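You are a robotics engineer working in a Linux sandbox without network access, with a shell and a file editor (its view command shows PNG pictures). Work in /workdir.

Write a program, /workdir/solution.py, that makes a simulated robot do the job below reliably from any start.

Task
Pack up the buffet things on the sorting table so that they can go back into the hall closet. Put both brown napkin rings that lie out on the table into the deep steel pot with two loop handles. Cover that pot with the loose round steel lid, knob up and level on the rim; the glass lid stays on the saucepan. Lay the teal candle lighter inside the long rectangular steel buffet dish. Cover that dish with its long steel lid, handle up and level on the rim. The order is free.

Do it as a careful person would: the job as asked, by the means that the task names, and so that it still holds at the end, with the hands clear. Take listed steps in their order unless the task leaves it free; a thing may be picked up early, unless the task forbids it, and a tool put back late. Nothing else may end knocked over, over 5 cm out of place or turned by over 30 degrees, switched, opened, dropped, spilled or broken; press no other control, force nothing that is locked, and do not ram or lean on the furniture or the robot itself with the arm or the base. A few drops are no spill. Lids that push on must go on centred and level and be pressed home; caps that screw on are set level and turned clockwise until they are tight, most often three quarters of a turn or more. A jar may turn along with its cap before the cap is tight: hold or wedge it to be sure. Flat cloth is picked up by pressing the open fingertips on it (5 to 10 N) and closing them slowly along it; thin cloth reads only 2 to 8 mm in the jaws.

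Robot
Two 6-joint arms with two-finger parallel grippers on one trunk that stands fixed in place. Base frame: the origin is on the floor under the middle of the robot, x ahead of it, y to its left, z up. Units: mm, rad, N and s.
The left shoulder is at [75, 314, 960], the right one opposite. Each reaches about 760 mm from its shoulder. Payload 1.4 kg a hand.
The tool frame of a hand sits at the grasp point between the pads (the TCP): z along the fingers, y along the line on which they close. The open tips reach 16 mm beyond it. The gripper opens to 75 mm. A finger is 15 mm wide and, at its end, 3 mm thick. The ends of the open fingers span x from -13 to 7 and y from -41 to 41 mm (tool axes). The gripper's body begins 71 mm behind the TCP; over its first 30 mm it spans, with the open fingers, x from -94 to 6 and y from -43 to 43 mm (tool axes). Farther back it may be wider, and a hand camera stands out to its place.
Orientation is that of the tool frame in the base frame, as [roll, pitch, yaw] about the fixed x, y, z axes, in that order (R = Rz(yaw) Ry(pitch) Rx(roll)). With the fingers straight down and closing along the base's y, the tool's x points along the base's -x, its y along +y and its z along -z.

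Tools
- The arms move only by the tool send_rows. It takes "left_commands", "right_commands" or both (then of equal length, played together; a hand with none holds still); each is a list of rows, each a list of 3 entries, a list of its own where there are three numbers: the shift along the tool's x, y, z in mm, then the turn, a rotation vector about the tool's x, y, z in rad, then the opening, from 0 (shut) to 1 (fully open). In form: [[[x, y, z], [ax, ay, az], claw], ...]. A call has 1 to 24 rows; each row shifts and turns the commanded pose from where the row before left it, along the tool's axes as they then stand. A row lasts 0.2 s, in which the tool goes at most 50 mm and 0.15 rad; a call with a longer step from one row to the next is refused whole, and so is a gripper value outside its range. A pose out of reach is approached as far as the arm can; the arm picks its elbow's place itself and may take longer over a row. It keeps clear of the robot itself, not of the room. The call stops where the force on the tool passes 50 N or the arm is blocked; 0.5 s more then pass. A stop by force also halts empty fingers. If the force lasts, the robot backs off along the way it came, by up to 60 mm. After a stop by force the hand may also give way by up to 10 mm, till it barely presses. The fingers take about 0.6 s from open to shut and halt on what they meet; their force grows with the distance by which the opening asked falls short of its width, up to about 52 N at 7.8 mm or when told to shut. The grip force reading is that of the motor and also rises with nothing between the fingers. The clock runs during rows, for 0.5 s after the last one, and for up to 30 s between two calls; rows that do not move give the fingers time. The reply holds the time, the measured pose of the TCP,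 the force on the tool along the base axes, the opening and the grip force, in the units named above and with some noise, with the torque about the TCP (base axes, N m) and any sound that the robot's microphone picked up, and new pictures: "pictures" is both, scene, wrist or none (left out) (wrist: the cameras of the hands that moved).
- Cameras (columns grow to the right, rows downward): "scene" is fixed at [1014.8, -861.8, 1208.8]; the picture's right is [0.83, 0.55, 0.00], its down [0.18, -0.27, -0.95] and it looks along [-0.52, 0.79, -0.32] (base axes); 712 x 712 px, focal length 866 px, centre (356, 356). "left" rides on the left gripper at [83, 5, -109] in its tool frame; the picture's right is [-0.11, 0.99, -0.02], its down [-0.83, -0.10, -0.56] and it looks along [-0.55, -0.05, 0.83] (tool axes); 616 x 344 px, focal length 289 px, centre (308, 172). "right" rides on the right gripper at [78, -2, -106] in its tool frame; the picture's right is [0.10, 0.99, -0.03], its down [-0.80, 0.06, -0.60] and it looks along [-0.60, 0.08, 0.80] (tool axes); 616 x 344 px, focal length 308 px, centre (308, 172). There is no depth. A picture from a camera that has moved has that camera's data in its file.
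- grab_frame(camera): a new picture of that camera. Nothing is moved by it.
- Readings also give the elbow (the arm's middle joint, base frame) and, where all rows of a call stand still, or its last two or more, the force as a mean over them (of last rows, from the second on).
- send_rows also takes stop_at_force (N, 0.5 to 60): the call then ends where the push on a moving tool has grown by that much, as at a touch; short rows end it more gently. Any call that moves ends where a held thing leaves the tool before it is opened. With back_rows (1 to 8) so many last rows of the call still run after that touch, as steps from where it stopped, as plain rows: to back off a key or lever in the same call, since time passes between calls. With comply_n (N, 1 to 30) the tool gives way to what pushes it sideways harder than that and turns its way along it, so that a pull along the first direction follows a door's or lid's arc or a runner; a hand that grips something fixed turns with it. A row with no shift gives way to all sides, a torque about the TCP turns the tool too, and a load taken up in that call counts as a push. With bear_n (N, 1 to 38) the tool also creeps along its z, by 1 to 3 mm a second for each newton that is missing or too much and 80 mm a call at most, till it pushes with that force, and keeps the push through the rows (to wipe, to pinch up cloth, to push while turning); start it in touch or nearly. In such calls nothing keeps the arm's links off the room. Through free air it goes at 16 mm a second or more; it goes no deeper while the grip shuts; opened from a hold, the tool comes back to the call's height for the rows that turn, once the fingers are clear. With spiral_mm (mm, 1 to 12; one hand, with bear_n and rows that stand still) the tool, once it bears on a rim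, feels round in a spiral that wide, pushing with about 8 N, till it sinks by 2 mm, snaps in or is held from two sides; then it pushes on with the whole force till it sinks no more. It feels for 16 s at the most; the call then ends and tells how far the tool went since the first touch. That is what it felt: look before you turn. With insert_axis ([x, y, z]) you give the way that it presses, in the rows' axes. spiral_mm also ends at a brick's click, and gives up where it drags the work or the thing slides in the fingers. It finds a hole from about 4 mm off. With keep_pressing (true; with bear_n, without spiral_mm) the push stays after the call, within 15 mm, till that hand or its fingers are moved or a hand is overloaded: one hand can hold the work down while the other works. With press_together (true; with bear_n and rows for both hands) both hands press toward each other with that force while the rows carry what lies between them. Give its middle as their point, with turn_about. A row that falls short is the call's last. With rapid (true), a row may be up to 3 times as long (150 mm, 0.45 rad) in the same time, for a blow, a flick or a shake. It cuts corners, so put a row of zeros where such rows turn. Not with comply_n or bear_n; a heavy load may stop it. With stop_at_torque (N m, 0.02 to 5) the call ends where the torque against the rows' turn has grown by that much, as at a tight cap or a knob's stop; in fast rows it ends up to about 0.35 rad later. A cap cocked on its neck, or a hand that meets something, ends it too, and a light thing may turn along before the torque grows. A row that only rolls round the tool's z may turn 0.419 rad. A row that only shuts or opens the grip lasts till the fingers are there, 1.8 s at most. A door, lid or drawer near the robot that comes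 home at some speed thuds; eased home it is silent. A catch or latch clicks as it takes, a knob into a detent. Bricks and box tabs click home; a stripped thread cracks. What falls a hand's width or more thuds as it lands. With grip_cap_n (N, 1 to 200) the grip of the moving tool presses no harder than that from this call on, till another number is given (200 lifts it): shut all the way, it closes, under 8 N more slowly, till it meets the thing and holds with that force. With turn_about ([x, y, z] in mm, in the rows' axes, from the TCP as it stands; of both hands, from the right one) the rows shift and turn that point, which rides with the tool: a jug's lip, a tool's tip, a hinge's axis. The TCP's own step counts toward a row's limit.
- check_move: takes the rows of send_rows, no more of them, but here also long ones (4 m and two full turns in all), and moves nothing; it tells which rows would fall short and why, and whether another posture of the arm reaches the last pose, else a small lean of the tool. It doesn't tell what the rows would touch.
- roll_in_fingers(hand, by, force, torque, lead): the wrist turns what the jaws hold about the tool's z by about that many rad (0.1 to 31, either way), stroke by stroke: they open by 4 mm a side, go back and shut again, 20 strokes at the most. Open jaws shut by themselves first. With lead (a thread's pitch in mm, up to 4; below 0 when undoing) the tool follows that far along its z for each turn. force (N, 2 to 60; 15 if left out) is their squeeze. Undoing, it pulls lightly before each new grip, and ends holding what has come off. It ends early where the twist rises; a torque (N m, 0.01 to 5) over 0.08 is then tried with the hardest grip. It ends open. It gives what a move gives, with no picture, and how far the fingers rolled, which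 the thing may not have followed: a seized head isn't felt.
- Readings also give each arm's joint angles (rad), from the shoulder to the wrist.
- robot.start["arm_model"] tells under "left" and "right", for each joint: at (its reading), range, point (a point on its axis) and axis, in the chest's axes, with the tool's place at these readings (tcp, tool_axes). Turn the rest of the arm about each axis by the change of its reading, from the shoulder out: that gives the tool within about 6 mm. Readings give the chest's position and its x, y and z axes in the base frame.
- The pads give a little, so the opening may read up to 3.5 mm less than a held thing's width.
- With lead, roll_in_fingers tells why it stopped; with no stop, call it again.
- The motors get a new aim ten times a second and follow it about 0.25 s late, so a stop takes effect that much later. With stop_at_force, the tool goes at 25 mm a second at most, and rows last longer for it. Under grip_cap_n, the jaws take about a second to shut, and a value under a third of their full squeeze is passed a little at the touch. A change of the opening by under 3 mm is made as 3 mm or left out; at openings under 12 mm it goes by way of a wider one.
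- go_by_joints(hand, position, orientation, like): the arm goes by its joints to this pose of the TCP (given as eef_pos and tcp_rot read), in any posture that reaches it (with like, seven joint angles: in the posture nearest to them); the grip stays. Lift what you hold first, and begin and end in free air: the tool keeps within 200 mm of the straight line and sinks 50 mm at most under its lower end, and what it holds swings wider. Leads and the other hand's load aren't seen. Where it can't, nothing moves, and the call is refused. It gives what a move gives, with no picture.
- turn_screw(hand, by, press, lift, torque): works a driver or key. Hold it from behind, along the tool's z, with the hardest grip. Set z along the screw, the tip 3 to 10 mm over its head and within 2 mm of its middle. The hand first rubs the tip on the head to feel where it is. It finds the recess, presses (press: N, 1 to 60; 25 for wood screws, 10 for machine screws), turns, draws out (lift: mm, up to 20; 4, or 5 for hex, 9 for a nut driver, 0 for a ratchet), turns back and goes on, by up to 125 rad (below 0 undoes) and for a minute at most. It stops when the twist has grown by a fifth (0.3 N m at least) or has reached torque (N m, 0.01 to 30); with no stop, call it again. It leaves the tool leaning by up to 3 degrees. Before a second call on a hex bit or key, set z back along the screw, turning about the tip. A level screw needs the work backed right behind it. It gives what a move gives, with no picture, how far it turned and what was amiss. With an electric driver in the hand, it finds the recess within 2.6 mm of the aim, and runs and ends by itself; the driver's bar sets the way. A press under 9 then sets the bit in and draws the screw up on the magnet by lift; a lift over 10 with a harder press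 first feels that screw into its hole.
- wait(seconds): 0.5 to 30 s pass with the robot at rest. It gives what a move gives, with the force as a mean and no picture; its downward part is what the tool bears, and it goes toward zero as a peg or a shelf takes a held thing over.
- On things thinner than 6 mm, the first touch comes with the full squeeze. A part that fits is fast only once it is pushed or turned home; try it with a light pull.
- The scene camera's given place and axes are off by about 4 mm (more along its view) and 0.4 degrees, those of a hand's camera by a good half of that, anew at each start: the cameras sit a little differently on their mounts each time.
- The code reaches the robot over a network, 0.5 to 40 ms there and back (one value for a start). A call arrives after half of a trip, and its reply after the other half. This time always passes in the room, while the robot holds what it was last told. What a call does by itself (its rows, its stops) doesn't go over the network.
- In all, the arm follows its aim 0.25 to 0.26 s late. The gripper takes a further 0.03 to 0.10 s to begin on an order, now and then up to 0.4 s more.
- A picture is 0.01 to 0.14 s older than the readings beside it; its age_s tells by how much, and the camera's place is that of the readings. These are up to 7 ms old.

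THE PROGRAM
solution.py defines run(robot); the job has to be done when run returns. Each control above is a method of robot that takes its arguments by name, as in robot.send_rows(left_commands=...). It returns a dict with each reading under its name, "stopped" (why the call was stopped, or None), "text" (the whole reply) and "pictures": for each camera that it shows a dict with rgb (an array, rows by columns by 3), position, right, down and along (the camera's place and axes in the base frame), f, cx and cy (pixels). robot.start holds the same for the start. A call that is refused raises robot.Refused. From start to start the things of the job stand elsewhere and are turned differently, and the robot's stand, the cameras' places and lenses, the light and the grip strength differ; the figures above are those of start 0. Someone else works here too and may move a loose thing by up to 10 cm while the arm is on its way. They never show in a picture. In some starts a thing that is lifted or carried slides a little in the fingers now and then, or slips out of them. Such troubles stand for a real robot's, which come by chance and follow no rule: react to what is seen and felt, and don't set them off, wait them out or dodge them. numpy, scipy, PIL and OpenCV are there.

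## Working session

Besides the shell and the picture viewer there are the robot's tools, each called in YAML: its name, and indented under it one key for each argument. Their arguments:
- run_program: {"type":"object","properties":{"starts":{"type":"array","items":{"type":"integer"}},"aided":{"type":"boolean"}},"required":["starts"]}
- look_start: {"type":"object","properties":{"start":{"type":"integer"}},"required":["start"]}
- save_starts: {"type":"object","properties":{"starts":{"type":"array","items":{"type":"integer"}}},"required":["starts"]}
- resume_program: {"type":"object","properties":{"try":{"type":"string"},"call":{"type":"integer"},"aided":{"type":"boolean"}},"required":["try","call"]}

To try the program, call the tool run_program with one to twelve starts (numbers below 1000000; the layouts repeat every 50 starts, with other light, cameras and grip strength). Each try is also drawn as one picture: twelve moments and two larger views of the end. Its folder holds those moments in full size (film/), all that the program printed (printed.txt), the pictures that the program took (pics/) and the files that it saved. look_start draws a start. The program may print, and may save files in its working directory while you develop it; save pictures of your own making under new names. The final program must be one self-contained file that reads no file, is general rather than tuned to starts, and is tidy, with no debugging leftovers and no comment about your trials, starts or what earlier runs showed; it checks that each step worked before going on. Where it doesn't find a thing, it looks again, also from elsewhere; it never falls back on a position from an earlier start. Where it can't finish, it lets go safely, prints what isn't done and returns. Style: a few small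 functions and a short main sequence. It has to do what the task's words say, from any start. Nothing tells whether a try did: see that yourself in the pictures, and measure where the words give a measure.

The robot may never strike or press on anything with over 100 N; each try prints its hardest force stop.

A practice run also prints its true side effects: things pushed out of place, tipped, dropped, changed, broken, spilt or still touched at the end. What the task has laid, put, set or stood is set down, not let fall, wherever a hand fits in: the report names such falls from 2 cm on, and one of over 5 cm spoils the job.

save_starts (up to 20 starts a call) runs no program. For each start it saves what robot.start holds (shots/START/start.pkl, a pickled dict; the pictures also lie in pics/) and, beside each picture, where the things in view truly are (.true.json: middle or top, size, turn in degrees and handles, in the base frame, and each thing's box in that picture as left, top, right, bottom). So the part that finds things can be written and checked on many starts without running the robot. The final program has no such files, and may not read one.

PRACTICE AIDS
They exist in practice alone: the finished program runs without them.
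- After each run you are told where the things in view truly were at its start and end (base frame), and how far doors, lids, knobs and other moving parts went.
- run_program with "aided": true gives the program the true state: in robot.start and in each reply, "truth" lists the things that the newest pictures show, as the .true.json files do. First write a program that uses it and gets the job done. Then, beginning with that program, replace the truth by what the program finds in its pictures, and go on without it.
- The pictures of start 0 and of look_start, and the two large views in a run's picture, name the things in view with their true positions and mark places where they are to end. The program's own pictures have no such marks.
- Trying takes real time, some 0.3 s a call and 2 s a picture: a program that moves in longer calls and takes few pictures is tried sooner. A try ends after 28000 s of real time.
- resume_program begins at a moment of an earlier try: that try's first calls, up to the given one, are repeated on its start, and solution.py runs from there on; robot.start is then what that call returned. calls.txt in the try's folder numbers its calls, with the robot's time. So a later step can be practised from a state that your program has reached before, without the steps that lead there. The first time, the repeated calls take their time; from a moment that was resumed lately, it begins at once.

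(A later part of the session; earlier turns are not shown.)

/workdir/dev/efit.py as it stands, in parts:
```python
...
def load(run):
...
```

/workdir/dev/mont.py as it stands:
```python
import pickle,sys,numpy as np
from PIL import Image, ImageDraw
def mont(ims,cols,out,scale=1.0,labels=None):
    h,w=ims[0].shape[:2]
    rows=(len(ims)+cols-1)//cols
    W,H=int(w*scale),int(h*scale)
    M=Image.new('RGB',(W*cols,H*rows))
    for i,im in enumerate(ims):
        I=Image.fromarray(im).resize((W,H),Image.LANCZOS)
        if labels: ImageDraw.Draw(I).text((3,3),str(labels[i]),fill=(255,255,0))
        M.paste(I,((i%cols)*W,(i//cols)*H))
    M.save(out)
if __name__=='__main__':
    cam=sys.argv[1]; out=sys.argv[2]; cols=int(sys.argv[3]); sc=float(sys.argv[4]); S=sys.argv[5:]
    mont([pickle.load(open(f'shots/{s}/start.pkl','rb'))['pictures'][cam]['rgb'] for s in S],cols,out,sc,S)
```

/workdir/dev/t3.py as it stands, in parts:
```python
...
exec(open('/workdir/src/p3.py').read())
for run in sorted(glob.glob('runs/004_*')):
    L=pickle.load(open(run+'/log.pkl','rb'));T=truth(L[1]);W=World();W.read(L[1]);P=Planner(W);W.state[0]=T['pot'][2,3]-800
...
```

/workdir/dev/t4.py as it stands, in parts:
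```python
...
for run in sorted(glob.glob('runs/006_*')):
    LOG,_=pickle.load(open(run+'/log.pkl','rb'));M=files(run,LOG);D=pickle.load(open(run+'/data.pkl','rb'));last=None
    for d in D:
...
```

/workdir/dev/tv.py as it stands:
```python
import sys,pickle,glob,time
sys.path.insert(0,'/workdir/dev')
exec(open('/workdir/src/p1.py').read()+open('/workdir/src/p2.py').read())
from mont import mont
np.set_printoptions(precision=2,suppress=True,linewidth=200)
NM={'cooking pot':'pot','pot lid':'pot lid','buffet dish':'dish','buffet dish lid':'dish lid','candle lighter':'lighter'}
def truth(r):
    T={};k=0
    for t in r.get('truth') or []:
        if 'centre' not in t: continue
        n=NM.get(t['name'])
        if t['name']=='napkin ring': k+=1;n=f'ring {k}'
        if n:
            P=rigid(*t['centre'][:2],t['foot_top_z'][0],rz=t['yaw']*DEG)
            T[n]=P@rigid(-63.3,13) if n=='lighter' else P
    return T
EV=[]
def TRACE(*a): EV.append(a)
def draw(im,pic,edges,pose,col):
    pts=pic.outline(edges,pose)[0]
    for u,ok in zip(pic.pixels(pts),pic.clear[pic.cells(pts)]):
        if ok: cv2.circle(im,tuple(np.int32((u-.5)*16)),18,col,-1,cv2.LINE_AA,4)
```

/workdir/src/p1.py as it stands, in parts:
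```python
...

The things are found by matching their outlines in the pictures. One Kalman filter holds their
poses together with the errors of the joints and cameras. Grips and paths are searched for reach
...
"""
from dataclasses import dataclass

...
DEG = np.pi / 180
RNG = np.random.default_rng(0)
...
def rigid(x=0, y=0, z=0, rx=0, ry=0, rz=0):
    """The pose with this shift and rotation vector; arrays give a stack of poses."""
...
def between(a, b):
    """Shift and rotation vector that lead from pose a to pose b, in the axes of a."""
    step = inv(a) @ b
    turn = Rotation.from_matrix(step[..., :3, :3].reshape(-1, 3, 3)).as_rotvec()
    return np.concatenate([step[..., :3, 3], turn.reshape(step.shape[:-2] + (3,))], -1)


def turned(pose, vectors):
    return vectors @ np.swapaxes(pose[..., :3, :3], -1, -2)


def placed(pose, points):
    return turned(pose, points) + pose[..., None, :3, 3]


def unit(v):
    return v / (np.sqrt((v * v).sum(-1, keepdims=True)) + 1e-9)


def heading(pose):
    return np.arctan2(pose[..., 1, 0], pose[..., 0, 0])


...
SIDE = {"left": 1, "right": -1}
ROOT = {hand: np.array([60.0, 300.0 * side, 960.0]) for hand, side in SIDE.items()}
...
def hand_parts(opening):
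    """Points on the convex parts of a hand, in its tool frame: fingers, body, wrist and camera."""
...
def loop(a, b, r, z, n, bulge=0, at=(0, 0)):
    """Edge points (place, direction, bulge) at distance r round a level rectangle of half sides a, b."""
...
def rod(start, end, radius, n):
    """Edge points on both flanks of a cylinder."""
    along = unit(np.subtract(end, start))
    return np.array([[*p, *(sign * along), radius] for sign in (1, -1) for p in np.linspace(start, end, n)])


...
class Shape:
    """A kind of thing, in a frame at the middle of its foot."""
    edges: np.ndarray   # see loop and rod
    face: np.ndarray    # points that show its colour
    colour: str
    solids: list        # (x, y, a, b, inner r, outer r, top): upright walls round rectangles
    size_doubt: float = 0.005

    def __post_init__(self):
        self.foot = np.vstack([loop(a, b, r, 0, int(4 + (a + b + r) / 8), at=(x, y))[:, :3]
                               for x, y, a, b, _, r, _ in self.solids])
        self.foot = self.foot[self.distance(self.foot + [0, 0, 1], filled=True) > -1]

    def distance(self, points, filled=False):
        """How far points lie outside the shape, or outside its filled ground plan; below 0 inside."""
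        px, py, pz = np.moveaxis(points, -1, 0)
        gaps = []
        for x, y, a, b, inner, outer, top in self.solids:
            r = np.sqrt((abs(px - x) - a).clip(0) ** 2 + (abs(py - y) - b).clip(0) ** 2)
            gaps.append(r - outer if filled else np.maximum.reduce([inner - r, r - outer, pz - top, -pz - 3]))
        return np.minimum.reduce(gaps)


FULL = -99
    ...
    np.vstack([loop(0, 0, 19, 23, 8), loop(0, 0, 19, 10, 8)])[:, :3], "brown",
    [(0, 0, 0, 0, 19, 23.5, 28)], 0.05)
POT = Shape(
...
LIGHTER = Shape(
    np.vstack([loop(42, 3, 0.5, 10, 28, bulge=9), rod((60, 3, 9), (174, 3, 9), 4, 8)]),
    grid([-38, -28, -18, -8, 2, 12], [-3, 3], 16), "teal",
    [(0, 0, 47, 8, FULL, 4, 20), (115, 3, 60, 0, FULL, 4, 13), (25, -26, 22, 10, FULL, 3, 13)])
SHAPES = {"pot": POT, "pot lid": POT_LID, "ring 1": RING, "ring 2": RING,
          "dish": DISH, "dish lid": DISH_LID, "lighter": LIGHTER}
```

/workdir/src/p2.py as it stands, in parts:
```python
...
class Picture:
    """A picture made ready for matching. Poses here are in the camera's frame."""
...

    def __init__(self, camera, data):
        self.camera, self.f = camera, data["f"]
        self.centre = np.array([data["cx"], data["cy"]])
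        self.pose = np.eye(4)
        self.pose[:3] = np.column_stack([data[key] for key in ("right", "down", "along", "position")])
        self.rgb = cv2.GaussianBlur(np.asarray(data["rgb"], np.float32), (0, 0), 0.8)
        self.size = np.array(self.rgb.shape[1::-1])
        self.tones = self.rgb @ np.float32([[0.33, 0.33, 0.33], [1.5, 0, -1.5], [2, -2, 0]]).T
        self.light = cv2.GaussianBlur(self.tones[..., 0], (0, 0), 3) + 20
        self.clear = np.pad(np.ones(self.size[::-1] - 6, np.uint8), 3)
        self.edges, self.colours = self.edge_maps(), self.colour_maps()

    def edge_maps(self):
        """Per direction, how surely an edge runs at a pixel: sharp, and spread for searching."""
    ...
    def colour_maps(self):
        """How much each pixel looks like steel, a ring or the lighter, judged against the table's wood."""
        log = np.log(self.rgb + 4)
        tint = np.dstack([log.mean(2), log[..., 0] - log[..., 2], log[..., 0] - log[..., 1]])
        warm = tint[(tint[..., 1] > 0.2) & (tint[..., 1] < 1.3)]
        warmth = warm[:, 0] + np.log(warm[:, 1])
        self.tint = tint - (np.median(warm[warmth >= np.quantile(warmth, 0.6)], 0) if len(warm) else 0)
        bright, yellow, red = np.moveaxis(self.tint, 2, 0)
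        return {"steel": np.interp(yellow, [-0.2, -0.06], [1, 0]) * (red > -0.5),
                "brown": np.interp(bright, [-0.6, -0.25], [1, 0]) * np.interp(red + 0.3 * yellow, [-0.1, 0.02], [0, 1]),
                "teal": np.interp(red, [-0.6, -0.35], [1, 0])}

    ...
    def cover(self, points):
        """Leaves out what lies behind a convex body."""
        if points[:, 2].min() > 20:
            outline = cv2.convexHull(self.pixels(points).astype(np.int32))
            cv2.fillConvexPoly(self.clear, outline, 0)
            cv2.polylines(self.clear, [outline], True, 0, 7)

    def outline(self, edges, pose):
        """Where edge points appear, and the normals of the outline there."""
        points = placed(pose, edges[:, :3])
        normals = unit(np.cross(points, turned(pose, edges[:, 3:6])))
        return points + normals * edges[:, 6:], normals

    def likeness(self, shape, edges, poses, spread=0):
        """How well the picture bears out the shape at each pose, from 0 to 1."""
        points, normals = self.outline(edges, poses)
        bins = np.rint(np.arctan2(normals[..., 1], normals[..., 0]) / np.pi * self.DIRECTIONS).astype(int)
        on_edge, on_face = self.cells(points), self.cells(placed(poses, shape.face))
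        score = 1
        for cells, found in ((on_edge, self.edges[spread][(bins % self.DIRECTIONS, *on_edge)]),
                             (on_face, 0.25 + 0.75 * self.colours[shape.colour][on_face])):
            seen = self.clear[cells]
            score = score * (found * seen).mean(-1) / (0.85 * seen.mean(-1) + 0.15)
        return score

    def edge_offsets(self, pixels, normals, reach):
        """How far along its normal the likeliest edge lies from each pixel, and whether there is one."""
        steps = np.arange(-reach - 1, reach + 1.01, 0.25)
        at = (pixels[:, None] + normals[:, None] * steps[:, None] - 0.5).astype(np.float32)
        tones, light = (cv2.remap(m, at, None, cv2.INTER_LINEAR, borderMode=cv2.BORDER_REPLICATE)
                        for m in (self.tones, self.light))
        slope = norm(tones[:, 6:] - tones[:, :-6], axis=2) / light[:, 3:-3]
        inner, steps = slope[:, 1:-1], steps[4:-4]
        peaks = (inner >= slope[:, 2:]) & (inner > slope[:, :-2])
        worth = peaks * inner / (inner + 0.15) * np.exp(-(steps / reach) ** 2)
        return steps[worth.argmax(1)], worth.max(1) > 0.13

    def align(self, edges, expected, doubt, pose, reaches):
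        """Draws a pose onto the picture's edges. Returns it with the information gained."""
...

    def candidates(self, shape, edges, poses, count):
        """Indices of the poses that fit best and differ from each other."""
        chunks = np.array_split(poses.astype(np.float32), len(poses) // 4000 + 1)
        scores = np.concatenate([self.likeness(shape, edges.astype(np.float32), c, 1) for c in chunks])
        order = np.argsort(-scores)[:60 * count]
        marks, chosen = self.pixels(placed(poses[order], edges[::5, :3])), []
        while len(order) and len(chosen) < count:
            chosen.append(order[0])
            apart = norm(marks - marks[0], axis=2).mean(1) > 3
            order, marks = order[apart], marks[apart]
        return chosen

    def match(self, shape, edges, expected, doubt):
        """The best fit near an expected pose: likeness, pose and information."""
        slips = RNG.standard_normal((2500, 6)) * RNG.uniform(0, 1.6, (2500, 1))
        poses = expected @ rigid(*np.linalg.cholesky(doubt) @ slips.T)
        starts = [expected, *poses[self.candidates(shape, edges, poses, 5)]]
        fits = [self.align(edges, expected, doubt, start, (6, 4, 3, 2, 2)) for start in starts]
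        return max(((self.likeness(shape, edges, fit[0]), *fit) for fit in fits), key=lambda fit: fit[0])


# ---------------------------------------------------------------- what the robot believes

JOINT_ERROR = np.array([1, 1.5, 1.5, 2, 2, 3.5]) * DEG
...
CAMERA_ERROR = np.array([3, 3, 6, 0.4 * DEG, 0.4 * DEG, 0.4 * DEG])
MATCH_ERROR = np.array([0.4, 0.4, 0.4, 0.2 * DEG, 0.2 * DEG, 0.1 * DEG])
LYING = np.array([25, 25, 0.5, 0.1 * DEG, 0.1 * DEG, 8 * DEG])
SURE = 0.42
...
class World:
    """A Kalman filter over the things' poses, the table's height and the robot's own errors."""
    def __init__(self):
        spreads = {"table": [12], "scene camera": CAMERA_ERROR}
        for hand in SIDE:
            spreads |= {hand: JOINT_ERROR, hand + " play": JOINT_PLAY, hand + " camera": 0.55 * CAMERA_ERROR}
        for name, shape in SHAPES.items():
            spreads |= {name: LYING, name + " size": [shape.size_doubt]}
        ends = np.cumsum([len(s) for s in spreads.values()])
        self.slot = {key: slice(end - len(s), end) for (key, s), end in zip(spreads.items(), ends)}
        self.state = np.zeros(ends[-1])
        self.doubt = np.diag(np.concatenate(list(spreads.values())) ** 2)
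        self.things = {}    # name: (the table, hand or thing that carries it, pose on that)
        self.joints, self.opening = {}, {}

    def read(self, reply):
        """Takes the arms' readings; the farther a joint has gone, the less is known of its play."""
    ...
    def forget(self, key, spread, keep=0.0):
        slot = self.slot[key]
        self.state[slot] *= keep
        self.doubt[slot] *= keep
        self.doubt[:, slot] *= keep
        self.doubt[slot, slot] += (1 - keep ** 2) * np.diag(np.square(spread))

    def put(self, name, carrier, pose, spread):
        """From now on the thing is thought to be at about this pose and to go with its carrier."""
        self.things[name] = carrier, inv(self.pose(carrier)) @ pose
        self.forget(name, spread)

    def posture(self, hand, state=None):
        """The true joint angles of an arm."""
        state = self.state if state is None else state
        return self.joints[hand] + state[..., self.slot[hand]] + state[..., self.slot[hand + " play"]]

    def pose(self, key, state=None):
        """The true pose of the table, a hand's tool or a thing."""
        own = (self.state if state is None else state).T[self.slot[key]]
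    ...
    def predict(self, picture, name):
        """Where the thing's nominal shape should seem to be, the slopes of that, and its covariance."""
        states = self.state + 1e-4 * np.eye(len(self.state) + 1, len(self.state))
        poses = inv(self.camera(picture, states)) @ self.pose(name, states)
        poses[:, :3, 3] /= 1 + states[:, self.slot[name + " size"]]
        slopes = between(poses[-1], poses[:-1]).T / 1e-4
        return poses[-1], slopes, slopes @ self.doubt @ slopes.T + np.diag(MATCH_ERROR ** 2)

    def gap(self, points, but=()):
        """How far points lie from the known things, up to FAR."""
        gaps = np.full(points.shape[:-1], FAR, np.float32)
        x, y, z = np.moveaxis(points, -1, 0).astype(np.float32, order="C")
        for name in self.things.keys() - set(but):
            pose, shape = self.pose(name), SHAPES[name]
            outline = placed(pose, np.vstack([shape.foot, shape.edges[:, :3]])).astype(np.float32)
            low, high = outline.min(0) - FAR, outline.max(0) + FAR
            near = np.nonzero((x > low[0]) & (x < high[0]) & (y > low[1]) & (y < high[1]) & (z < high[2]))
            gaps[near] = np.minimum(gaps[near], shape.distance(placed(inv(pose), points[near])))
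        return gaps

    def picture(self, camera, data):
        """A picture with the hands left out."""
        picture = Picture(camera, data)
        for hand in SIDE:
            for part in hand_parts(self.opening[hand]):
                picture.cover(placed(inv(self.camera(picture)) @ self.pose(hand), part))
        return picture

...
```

View /workdir/dev/m1.png

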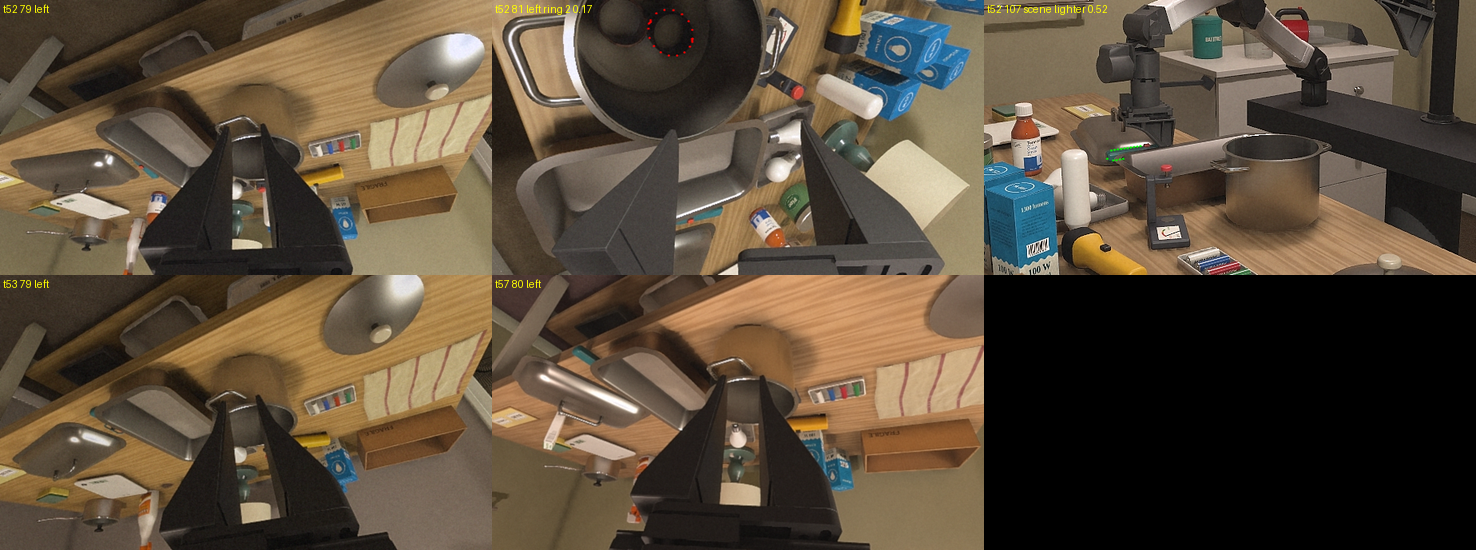

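```bash
cd /workdir && cp -r src src_v1 && python - <<'EOF'
s=open('src/p1.py').read()
s=s.replace('''    size_doubt: float = 0.005
''','''    size_doubt: float = 0.005
    roughness: float = 0.4
''')
s=s.replace('''    np.vstack([loop(42, 3, 0.5, 10, 28, bulge=9), rod((60, 3, 9), (174, 3, 9), 4, 8)]),''','''    np.vstack([loop(42, 3, 0.5, 10, 28, bulge=9), rod((60, 3, 9), (174, 3, 9), 4, 8),
               rod((-42.5, 5, 10), (-42.5, -5, 10), 9, 3)[:3]]),''')
s=s.replace('''(25, -26, 22, 10, FULL, 3, 13)])''','''(25, -26, 22, 10, FULL, 3, 13)], roughness=2.5)''')
s=s.replace("[(0, 0, 0, 0, 19, 23.5, 28)], 0.05)","[(0, 0, 0, 0, 19, 23.5, 28)], size_doubt=0.05, roughness=0.8)")
open('src/p1.py','w').write(s)

s=open('src/p2.py').read()
a=s.index('    def __init__(self, camera, data)');b=s.index('        self.size = ')
s=s[:a]+'''    def __init__(self, camera, data, scale=1):
        self.camera, self.f = camera, scale * data["f"]
        self.centre = scale * np.array([data["cx"], data["cy"]])
        self.pose = np.eye(4)
        self.pose[:3] = np.column_stack([data[key] for key in ("right", "down", "along", "position")])
        rgb = cv2.resize(np.asarray(data["rgb"], np.float32), None, None, scale, scale, cv2.INTER_AREA)
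        self.rgb = cv2.GaussianBlur(rgb, (0, 0), 0.8)
'''+s[b:]
s=s.replace('''self.edge_maps(), self.colour_maps()
''','''self.edge_maps(), self.colour_maps()
        self.half = Picture(camera, data, 0.5) if scale == 1 else None
''')
s=s.replace("self.tint = tint - (np.median(warm[warmth >= np.quantile(warmth, 0.6)], 0) if len(warm) else 0)\n        bright, yellow, red = np.moveaxis(self.tint, 2, 0)","wood = np.median(warm[warmth >= np.quantile(warmth, 0.6)], 0) if len(warm) else 0\n        bright, yellow, red = np.moveaxis(tint - wood, 2, 0)")
a=s.index('    def likeness(');b=s.index('    def edge_offsets')
s=s[:a]+'''    def edge_fit(self, edges, poses, spread=0, hidden_weight=0.05):
        """How well the picture's edges bear out each pose, from 0 to 1."""
        points, normals = self.outline(edges, poses)
        bins = np.rint(np.arctan2(normals[..., 1], normals[..., 0]) / np.pi * self.DIRECTIONS).astype(int)
        cells = self.cells(points)
        seen, found = self.clear[cells], self.edges[spread][(bins % self.DIRECTIONS, *cells)]
        return (found * seen).mean(-1) / (hidden_weight + (1 - hidden_weight) * seen.mean(-1))

    def colour_fit(self, shape, poses):
        """How well the picture's colours bear out each pose, from 0.25 to 1."""
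        cells = self.cells(placed(poses, shape.face))
        seen = self.clear[cells]
        return 1 - 0.75 * ((1 - self.colours[shape.colour][cells]) * seen).sum(-1) / (seen.sum(-1) + 0.1)

'''+s[b:]
a=s.index('    def candidates(');b=s.index('# ---------------------------------------------------------------- what the robot believes')
s=s[:a]+'''    def candidates(self, shape, edges, poses, count):
        """Indices of the poses that fit best and differ from each other."""
        chunks = np.array_split(poses.astype(np.float32), len(poses) // 4000 + 1)
        scores = np.concatenate([self.edge_fit(edges.astype(np.float32), chunk, 1, 0.3) * self.colour_fit(shape, chunk)
                                 for chunk in chunks])
        order = np.argsort(-scores)[:60 * count]
        marks, chosen = np.sort(self.pixels(placed(poses[order], edges[:, :3])), axis=1), []
        while len(order) and len(chosen) < count:
            chosen.append(order[0])
            apart = norm(marks - marks[0], axis=2).mean(1) > 3
            order, marks = order[apart], marks[apart]
        return chosen

    def match(self, shape, edges, expected, doubt):
        """The best fit near an expected pose: edge fit, pose and information."""
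        slips = RNG.standard_normal((1500, 6)) * RNG.uniform(0, 1.6, (1500, 1))
        poses = expected @ rigid(*np.linalg.cholesky(doubt) @ slips.T)
        starts = [expected, *poses[self.candidates(shape, edges, poses, 3)]]
        fits = [self.align(edges, expected, doubt, start, (6, 4, 3, 2, 2)) for start in starts]
        return max(((self.edge_fit(edges, fit[0]), *fit) for fit in fits), key=lambda fit: fit[0])


'''+s[b:]
s=s.replace("MATCH_ERROR = np.array([0.4, 0.4, 0.4, 0.2 * DEG, 0.2 * DEG, 0.1 * DEG])","MATCH_ERROR = np.array([1, 1, 1, 0.5 * DEG, 0.5 * DEG, 0.3 * DEG])")
s=s.replace("np.diag(MATCH_ERROR ** 2)","np.diag((SHAPES[name].roughness * MATCH_ERROR) ** 2)")
s=s.replace("LYING = np.array([25, 25, 0.5, 0.1 * DEG, 0.1 * DEG, 8 * DEG])","LYING = np.array([20, 20, 0.5, 0.1 * DEG, 0.1 * DEG, 8 * DEG])")
s=s.replace('''        self.joints, self.opening = {}, {}
''','''        self.lost = set(SHAPES)
        self.joints, self.opening = {}, {}
''')
s=s.replace('''        self.forget(name, spread)

''','''        self.forget(name, spread)
        self.lost.discard(name)

    def known(self, *carriers):
        """The things whose place is known; if carriers are given, those on them."""
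        return [name for name, (carrier, _) in self.things.items()
                if not {name, carrier} & self.lost and (carrier in carriers or not carriers)]

''')
s=s.replace("for name in self.things.keys() - set(but):","for name in set(self.known()) - set(but):")
s=s[:s.index('    def picture(self')]+'''    def has_room(self, name, pose):
        """Whether a thing could lie there without overlapping another."""
        foot = placed(pose, SHAPES[name].foot * 0.8 + [0, 0, 6])
        for other in set(self.known()) - {name}:
            shape, local = SHAPES[other], placed(inv(self.pose(other)), foot)
            if (shape.distance(local, filled=CONTAINER.get(name) != other) < 0).any():
                return False
        return True

    def picture(self, camera, data):
        """A picture with the hands left out."""
        picture = Picture(camera, data)
        for hand in SIDE:
            for part in hand_parts(self.opening[hand]):
                for version in (picture, picture.half):
                    version.cover(placed(inv(self.camera(picture)) @ self.pose(hand), part))
        return picture

    def unhidden(self, picture, name):
        """The thing's edge points that no thing hides."""
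        shape, pose, camera = SHAPES[name], self.pose(name), self.camera(picture)
        points = placed(camera, picture.outline(shape.edges, inv(camera) @ pose)[0])
        samples = points[:, None] + unit(camera[:3, 3] - points)[:, None] * np.arange(4, 260, 4)[:, None]
        own = shape.distance(placed(inv(pose), samples)).min(1) + 2.5 * (shape.edges[:, 6] > 0)
        return shape.edges[np.minimum(self.gap(samples, but=[name]).min(1), own) > 0]

    def observe(self, picture, name, learn=True):
        """Looks for a thing where it should be: how well it fits, and its pose. None if out of sight."""
        shape, edges = SHAPES[name], self.unhidden(picture, name)
        expected, slopes, doubt = self.predict(picture, name)
        if picture.clear[picture.cells(placed(expected, edges[:, :3]))].sum() < max(0.2 * len(shape.edges), 15):
            return None, None
        picture = picture.half if expected[2, 3] < 200 else picture
        fit, pose, information = picture.match(shape, edges, expected, doubt)
        step = between(expected, pose)
        if shape.colour == "teal":
            fit *= min(1, 2 * picture.colour_fit(shape, pose))
        TRACE("observe", self, picture, name, edges, expected, pose, fit, step @ inv(doubt) @ step, learn)  #DEV
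        fit *= step @ inv(doubt) @ step < 30
        if learn and fit >= SURE:
            gain = self.doubt @ slopes.T @ inv(doubt)
            self.state += gain @ step
            self.doubt -= gain @ (doubt - inv(inv(doubt) + information)) @ gain.T
        return fit, pose

    def discover(self, picture, name, poses, count):
        """The best finds of a thing among possible poses: how well each fits, and its pose."""
        shape, camera = SHAPES[name], self.camera(picture)
        pixels = picture.pixels(placed(inv(camera), poses[:, :3, 3]))
        poses = poses[((pixels > 0) & (pixels < picture.size)).all(1)]
        states = RNG.multivariate_normal(self.state, self.doubt, 200, method="eigh")
        views = inv(self.camera(picture, states)) @ self.pose("table", states) @ inv(self.pose("table"))
        seeming = views[np.arange(len(poses)) % 200] @ poses
        coarse = picture if shape.colour != "steel" else picture.half
        trial, finds = copy.deepcopy(self), []
        for i in coarse.candidates(shape, shape.edges[::2], seeming, count) if len(poses) else []:
            pose, apparent = poses[i], seeming[i]
            for _ in range(2):
                ray = turned(camera, apparent[:3, 3])
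                place = camera[:3, 3] + ray * (pose[2, 3] - camera[2, 3]) / ray[2]
                pose = rigid(*place, rz=heading(camera @ apparent @ inv(pose))) @ rigid(*-pose[:3, 3]) @ pose
                trial.put(name, "table", pose, LYING)
                fit, apparent = trial.observe(picture, name, learn=False)
                if not fit or fit < 0.3:
                    break
                spins = rigid(rz=np.arange(0, 360, 6) * DEG)
                apparent = apparent @ spins[picture.edge_fit(shape.edges, apparent @ spins).argmax()]
            else:
                fit *= picture.colour_fit(shape, apparent)
                fit *= 0.6 + 0.4 * picture.clear[picture.cells(placed(apparent, shape.edges[:, :3]))].mean()
                trial.lost.add(name)
                finds += [(fit, pose)] * trial.has_room(name, pose)
        return finds
'''
open('src/p2.py','w').write(s)
s=open('src/p1.py').read()
s=s.replace("from dataclasses","import copy\nfrom dataclasses")
s=s.rstrip('\n')+'''
CONTAINER = {"ring 1": "pot", "ring 2": "pot", "lighter": "dish", "dish lid": "dish", "pot lid": "pot"}
'''
open('src/p1.py','w').write(s)
EOF
cat > dev/t2.py <<'EOF'
from tv import *
import collections
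ST=collections.defaultdict(list);ims=[];lab=[]
def spots(W,hand,n=50000):
    r=np.sqrt(RNG.uniform(290**2,730**2,n));a=RNG.uniform(-.8,.8,n)
    return W.pose('table')@rigid(ROOT[hand][0]+r*np.cos(a),ROOT[hand][1]+r*np.sin(a),rz=RNG.uniform(-np.pi,np.pi,n))
for run in sorted(glob.glob('runs/004_*'))[int(sys.argv[1])::2]:
    L=pickle.load(open(run+'/log.pkl','rb'));T=truth(L[1]);t0=time.time();out='';F=collections.defaultdict(list)
    for k,r in enumerate(L[1:]):
        W=World();W.read(r)
        for cam in('left','right'):
            pic=W.picture(cam,r['pictures'][cam]);S=spots(W,cam)
            for n in SHAPES:
                if n!='ring 2': F[n]+=W.discover(pic,n,S,6)
    for n in SHAPES:
        FF=F[n.replace('2','1')]
        def good(P,t): return norm(P[:2,3]-t[:2,3])<45 and (n[:4]=='ring' or n[:3]=='pot' or abs(np.sin((heading(P)-heading(t))/(2 if n=='lighter' else 1)))<.2)
        ts=[T[m] for m in T if m==n or m[:4]==n[:4]=='ring']
        tr=max([f for f in FF if good(f[1],T[n])],default=(0,T[n]),key=lambda f:f[0]);fa=max([f for f in FF if not any(good(f[1],t) for t in ts)],default=(0,T[n]),key=lambda f:f[0])
        out+=' | %s %.2f/%.2f'%(n,tr[0],fa[0])
        if n=='pot': out+=' yaw%.0f'%(((heading(tr[1])-heading(T[n]))/DEG+90)%180-90)
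        if fa[0]>tr[0]-.05: out+=' !%s'%np.round(fa[1][:2,3]-T[n][:2,3])
    print(run[-2:],round(time.time()-t0),out,flush=True)
EOF
export OMP_NUM_THREADS=1 OPENBLAS_NUM_THREADS=1; python dev/t2.py 0 & python dev/t2.py 1; wait
```

```text
53 15  | pot 0.64/0.00 yaw-3 | pot lid 0.87/0.33 | ring 1 0.74/0.49 | ring 2 0.78/0.49 | dish 0.64/0.59 | dish lid 0.78/0.56 | lighter 0.83/0.49
52 15  | pot 0.67/0.24 yaw-7 | pot lid 0.88/0.43 | ring 1 0.69/0.42 | ring 2 0.79/0.42 | dish 0.64/0.33 | dish lid 0.71/0.55 | lighter 0.76/0.55
55 15  | pot 0.63/0.54 yaw5 | pot lid 0.71/0.79 ![48. 23.] | ring 1 0.72/0.65 | ring 2 0.00/0.65 ![-75.  93.] | dish 0.59/0.63 ![-54. -15.] | dish lid 0.52/0.61 ![ 55. 297.] | lighter 0.81/0.79 ![-46.  -4.]
54 15  | pot 0.63/0.24 yaw-0 | pot lid 0.89/0.37 | ring 1 0.72/0.33 | ring 2 0.68/0.33 | dish 0.72/0.33 | dish lid 0.78/0.58 | lighter 0.82/0.54
59 15  | pot 0.67/0.58 yaw-1 | pot lid 0.80/0.45 | ring 1 0.73/0.36 | ring 2 0.74/0.36 | dish 0.76/0.53 | dish lid 0.81/0.60 | lighter 0.80/0.54
57 15  | pot 0.66/0.00 yaw-4 | pot lid 0.84/0.38 | ring 1 0.69/0.39 | ring 2 0.77/0.39 | dish 0.73/0.40 | dish lid 0.69/0.71 ![47. -1.] | lighter 0.82/0.67
63 15  | pot 0.65/0.44 yaw3 | pot lid 0.84/0.44 | ring 1 0.70/0.37 | ring 2 0.60/0.37 | dish 0.74/0.55 | dish lid 0.78/0.55 | lighter 0.85/0.76
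61 15  | pot 0.66/0.00 yaw0 | pot lid 0.87/0.41 | ring 1 0.74/0.42 | ring 2 0.79/0.42 | dish 0.72/0.36 | dish lid 0.73/0.57 | lighter 0.84/0.54
66 15  | pot 0.66/0.21 yaw-3 | pot lid 0.86/0.44 | ring 1 0.69/0.28 | ring 2 0.74/0.28 | dish 0.73/0.32 | dish lid 0.72/0.59 | lighter 0.83/0.77
64 15  | pot 0.67/0.39 yaw-40 | pot lid 0.77/0.60 | ring 1 0.69/0.31 | ring 2 0.66/0.31 | dish 0.68/0.53 | dish lid 0.76/0.55 | lighter 0.85/0.51
68 14  | pot 0.65/0.00 yaw1 | pot lid 0.85/0.37 | ring 1 0.75/0.33 | ring 2 0.80/0.33 | dish 0.73/0.40 | dish lid 0.74/0.58 | lighter 0.85/0.61
67 14  | pot 0.61/0.50 yaw3 | pot lid 0.84/0.61 | ring 1 0.72/0.33 | ring 2 0.68/0.33 | dish 0.70/0.60 | dish lid 0.00/0.66 ![-46.  26.] | lighter 0.74/0.62
```

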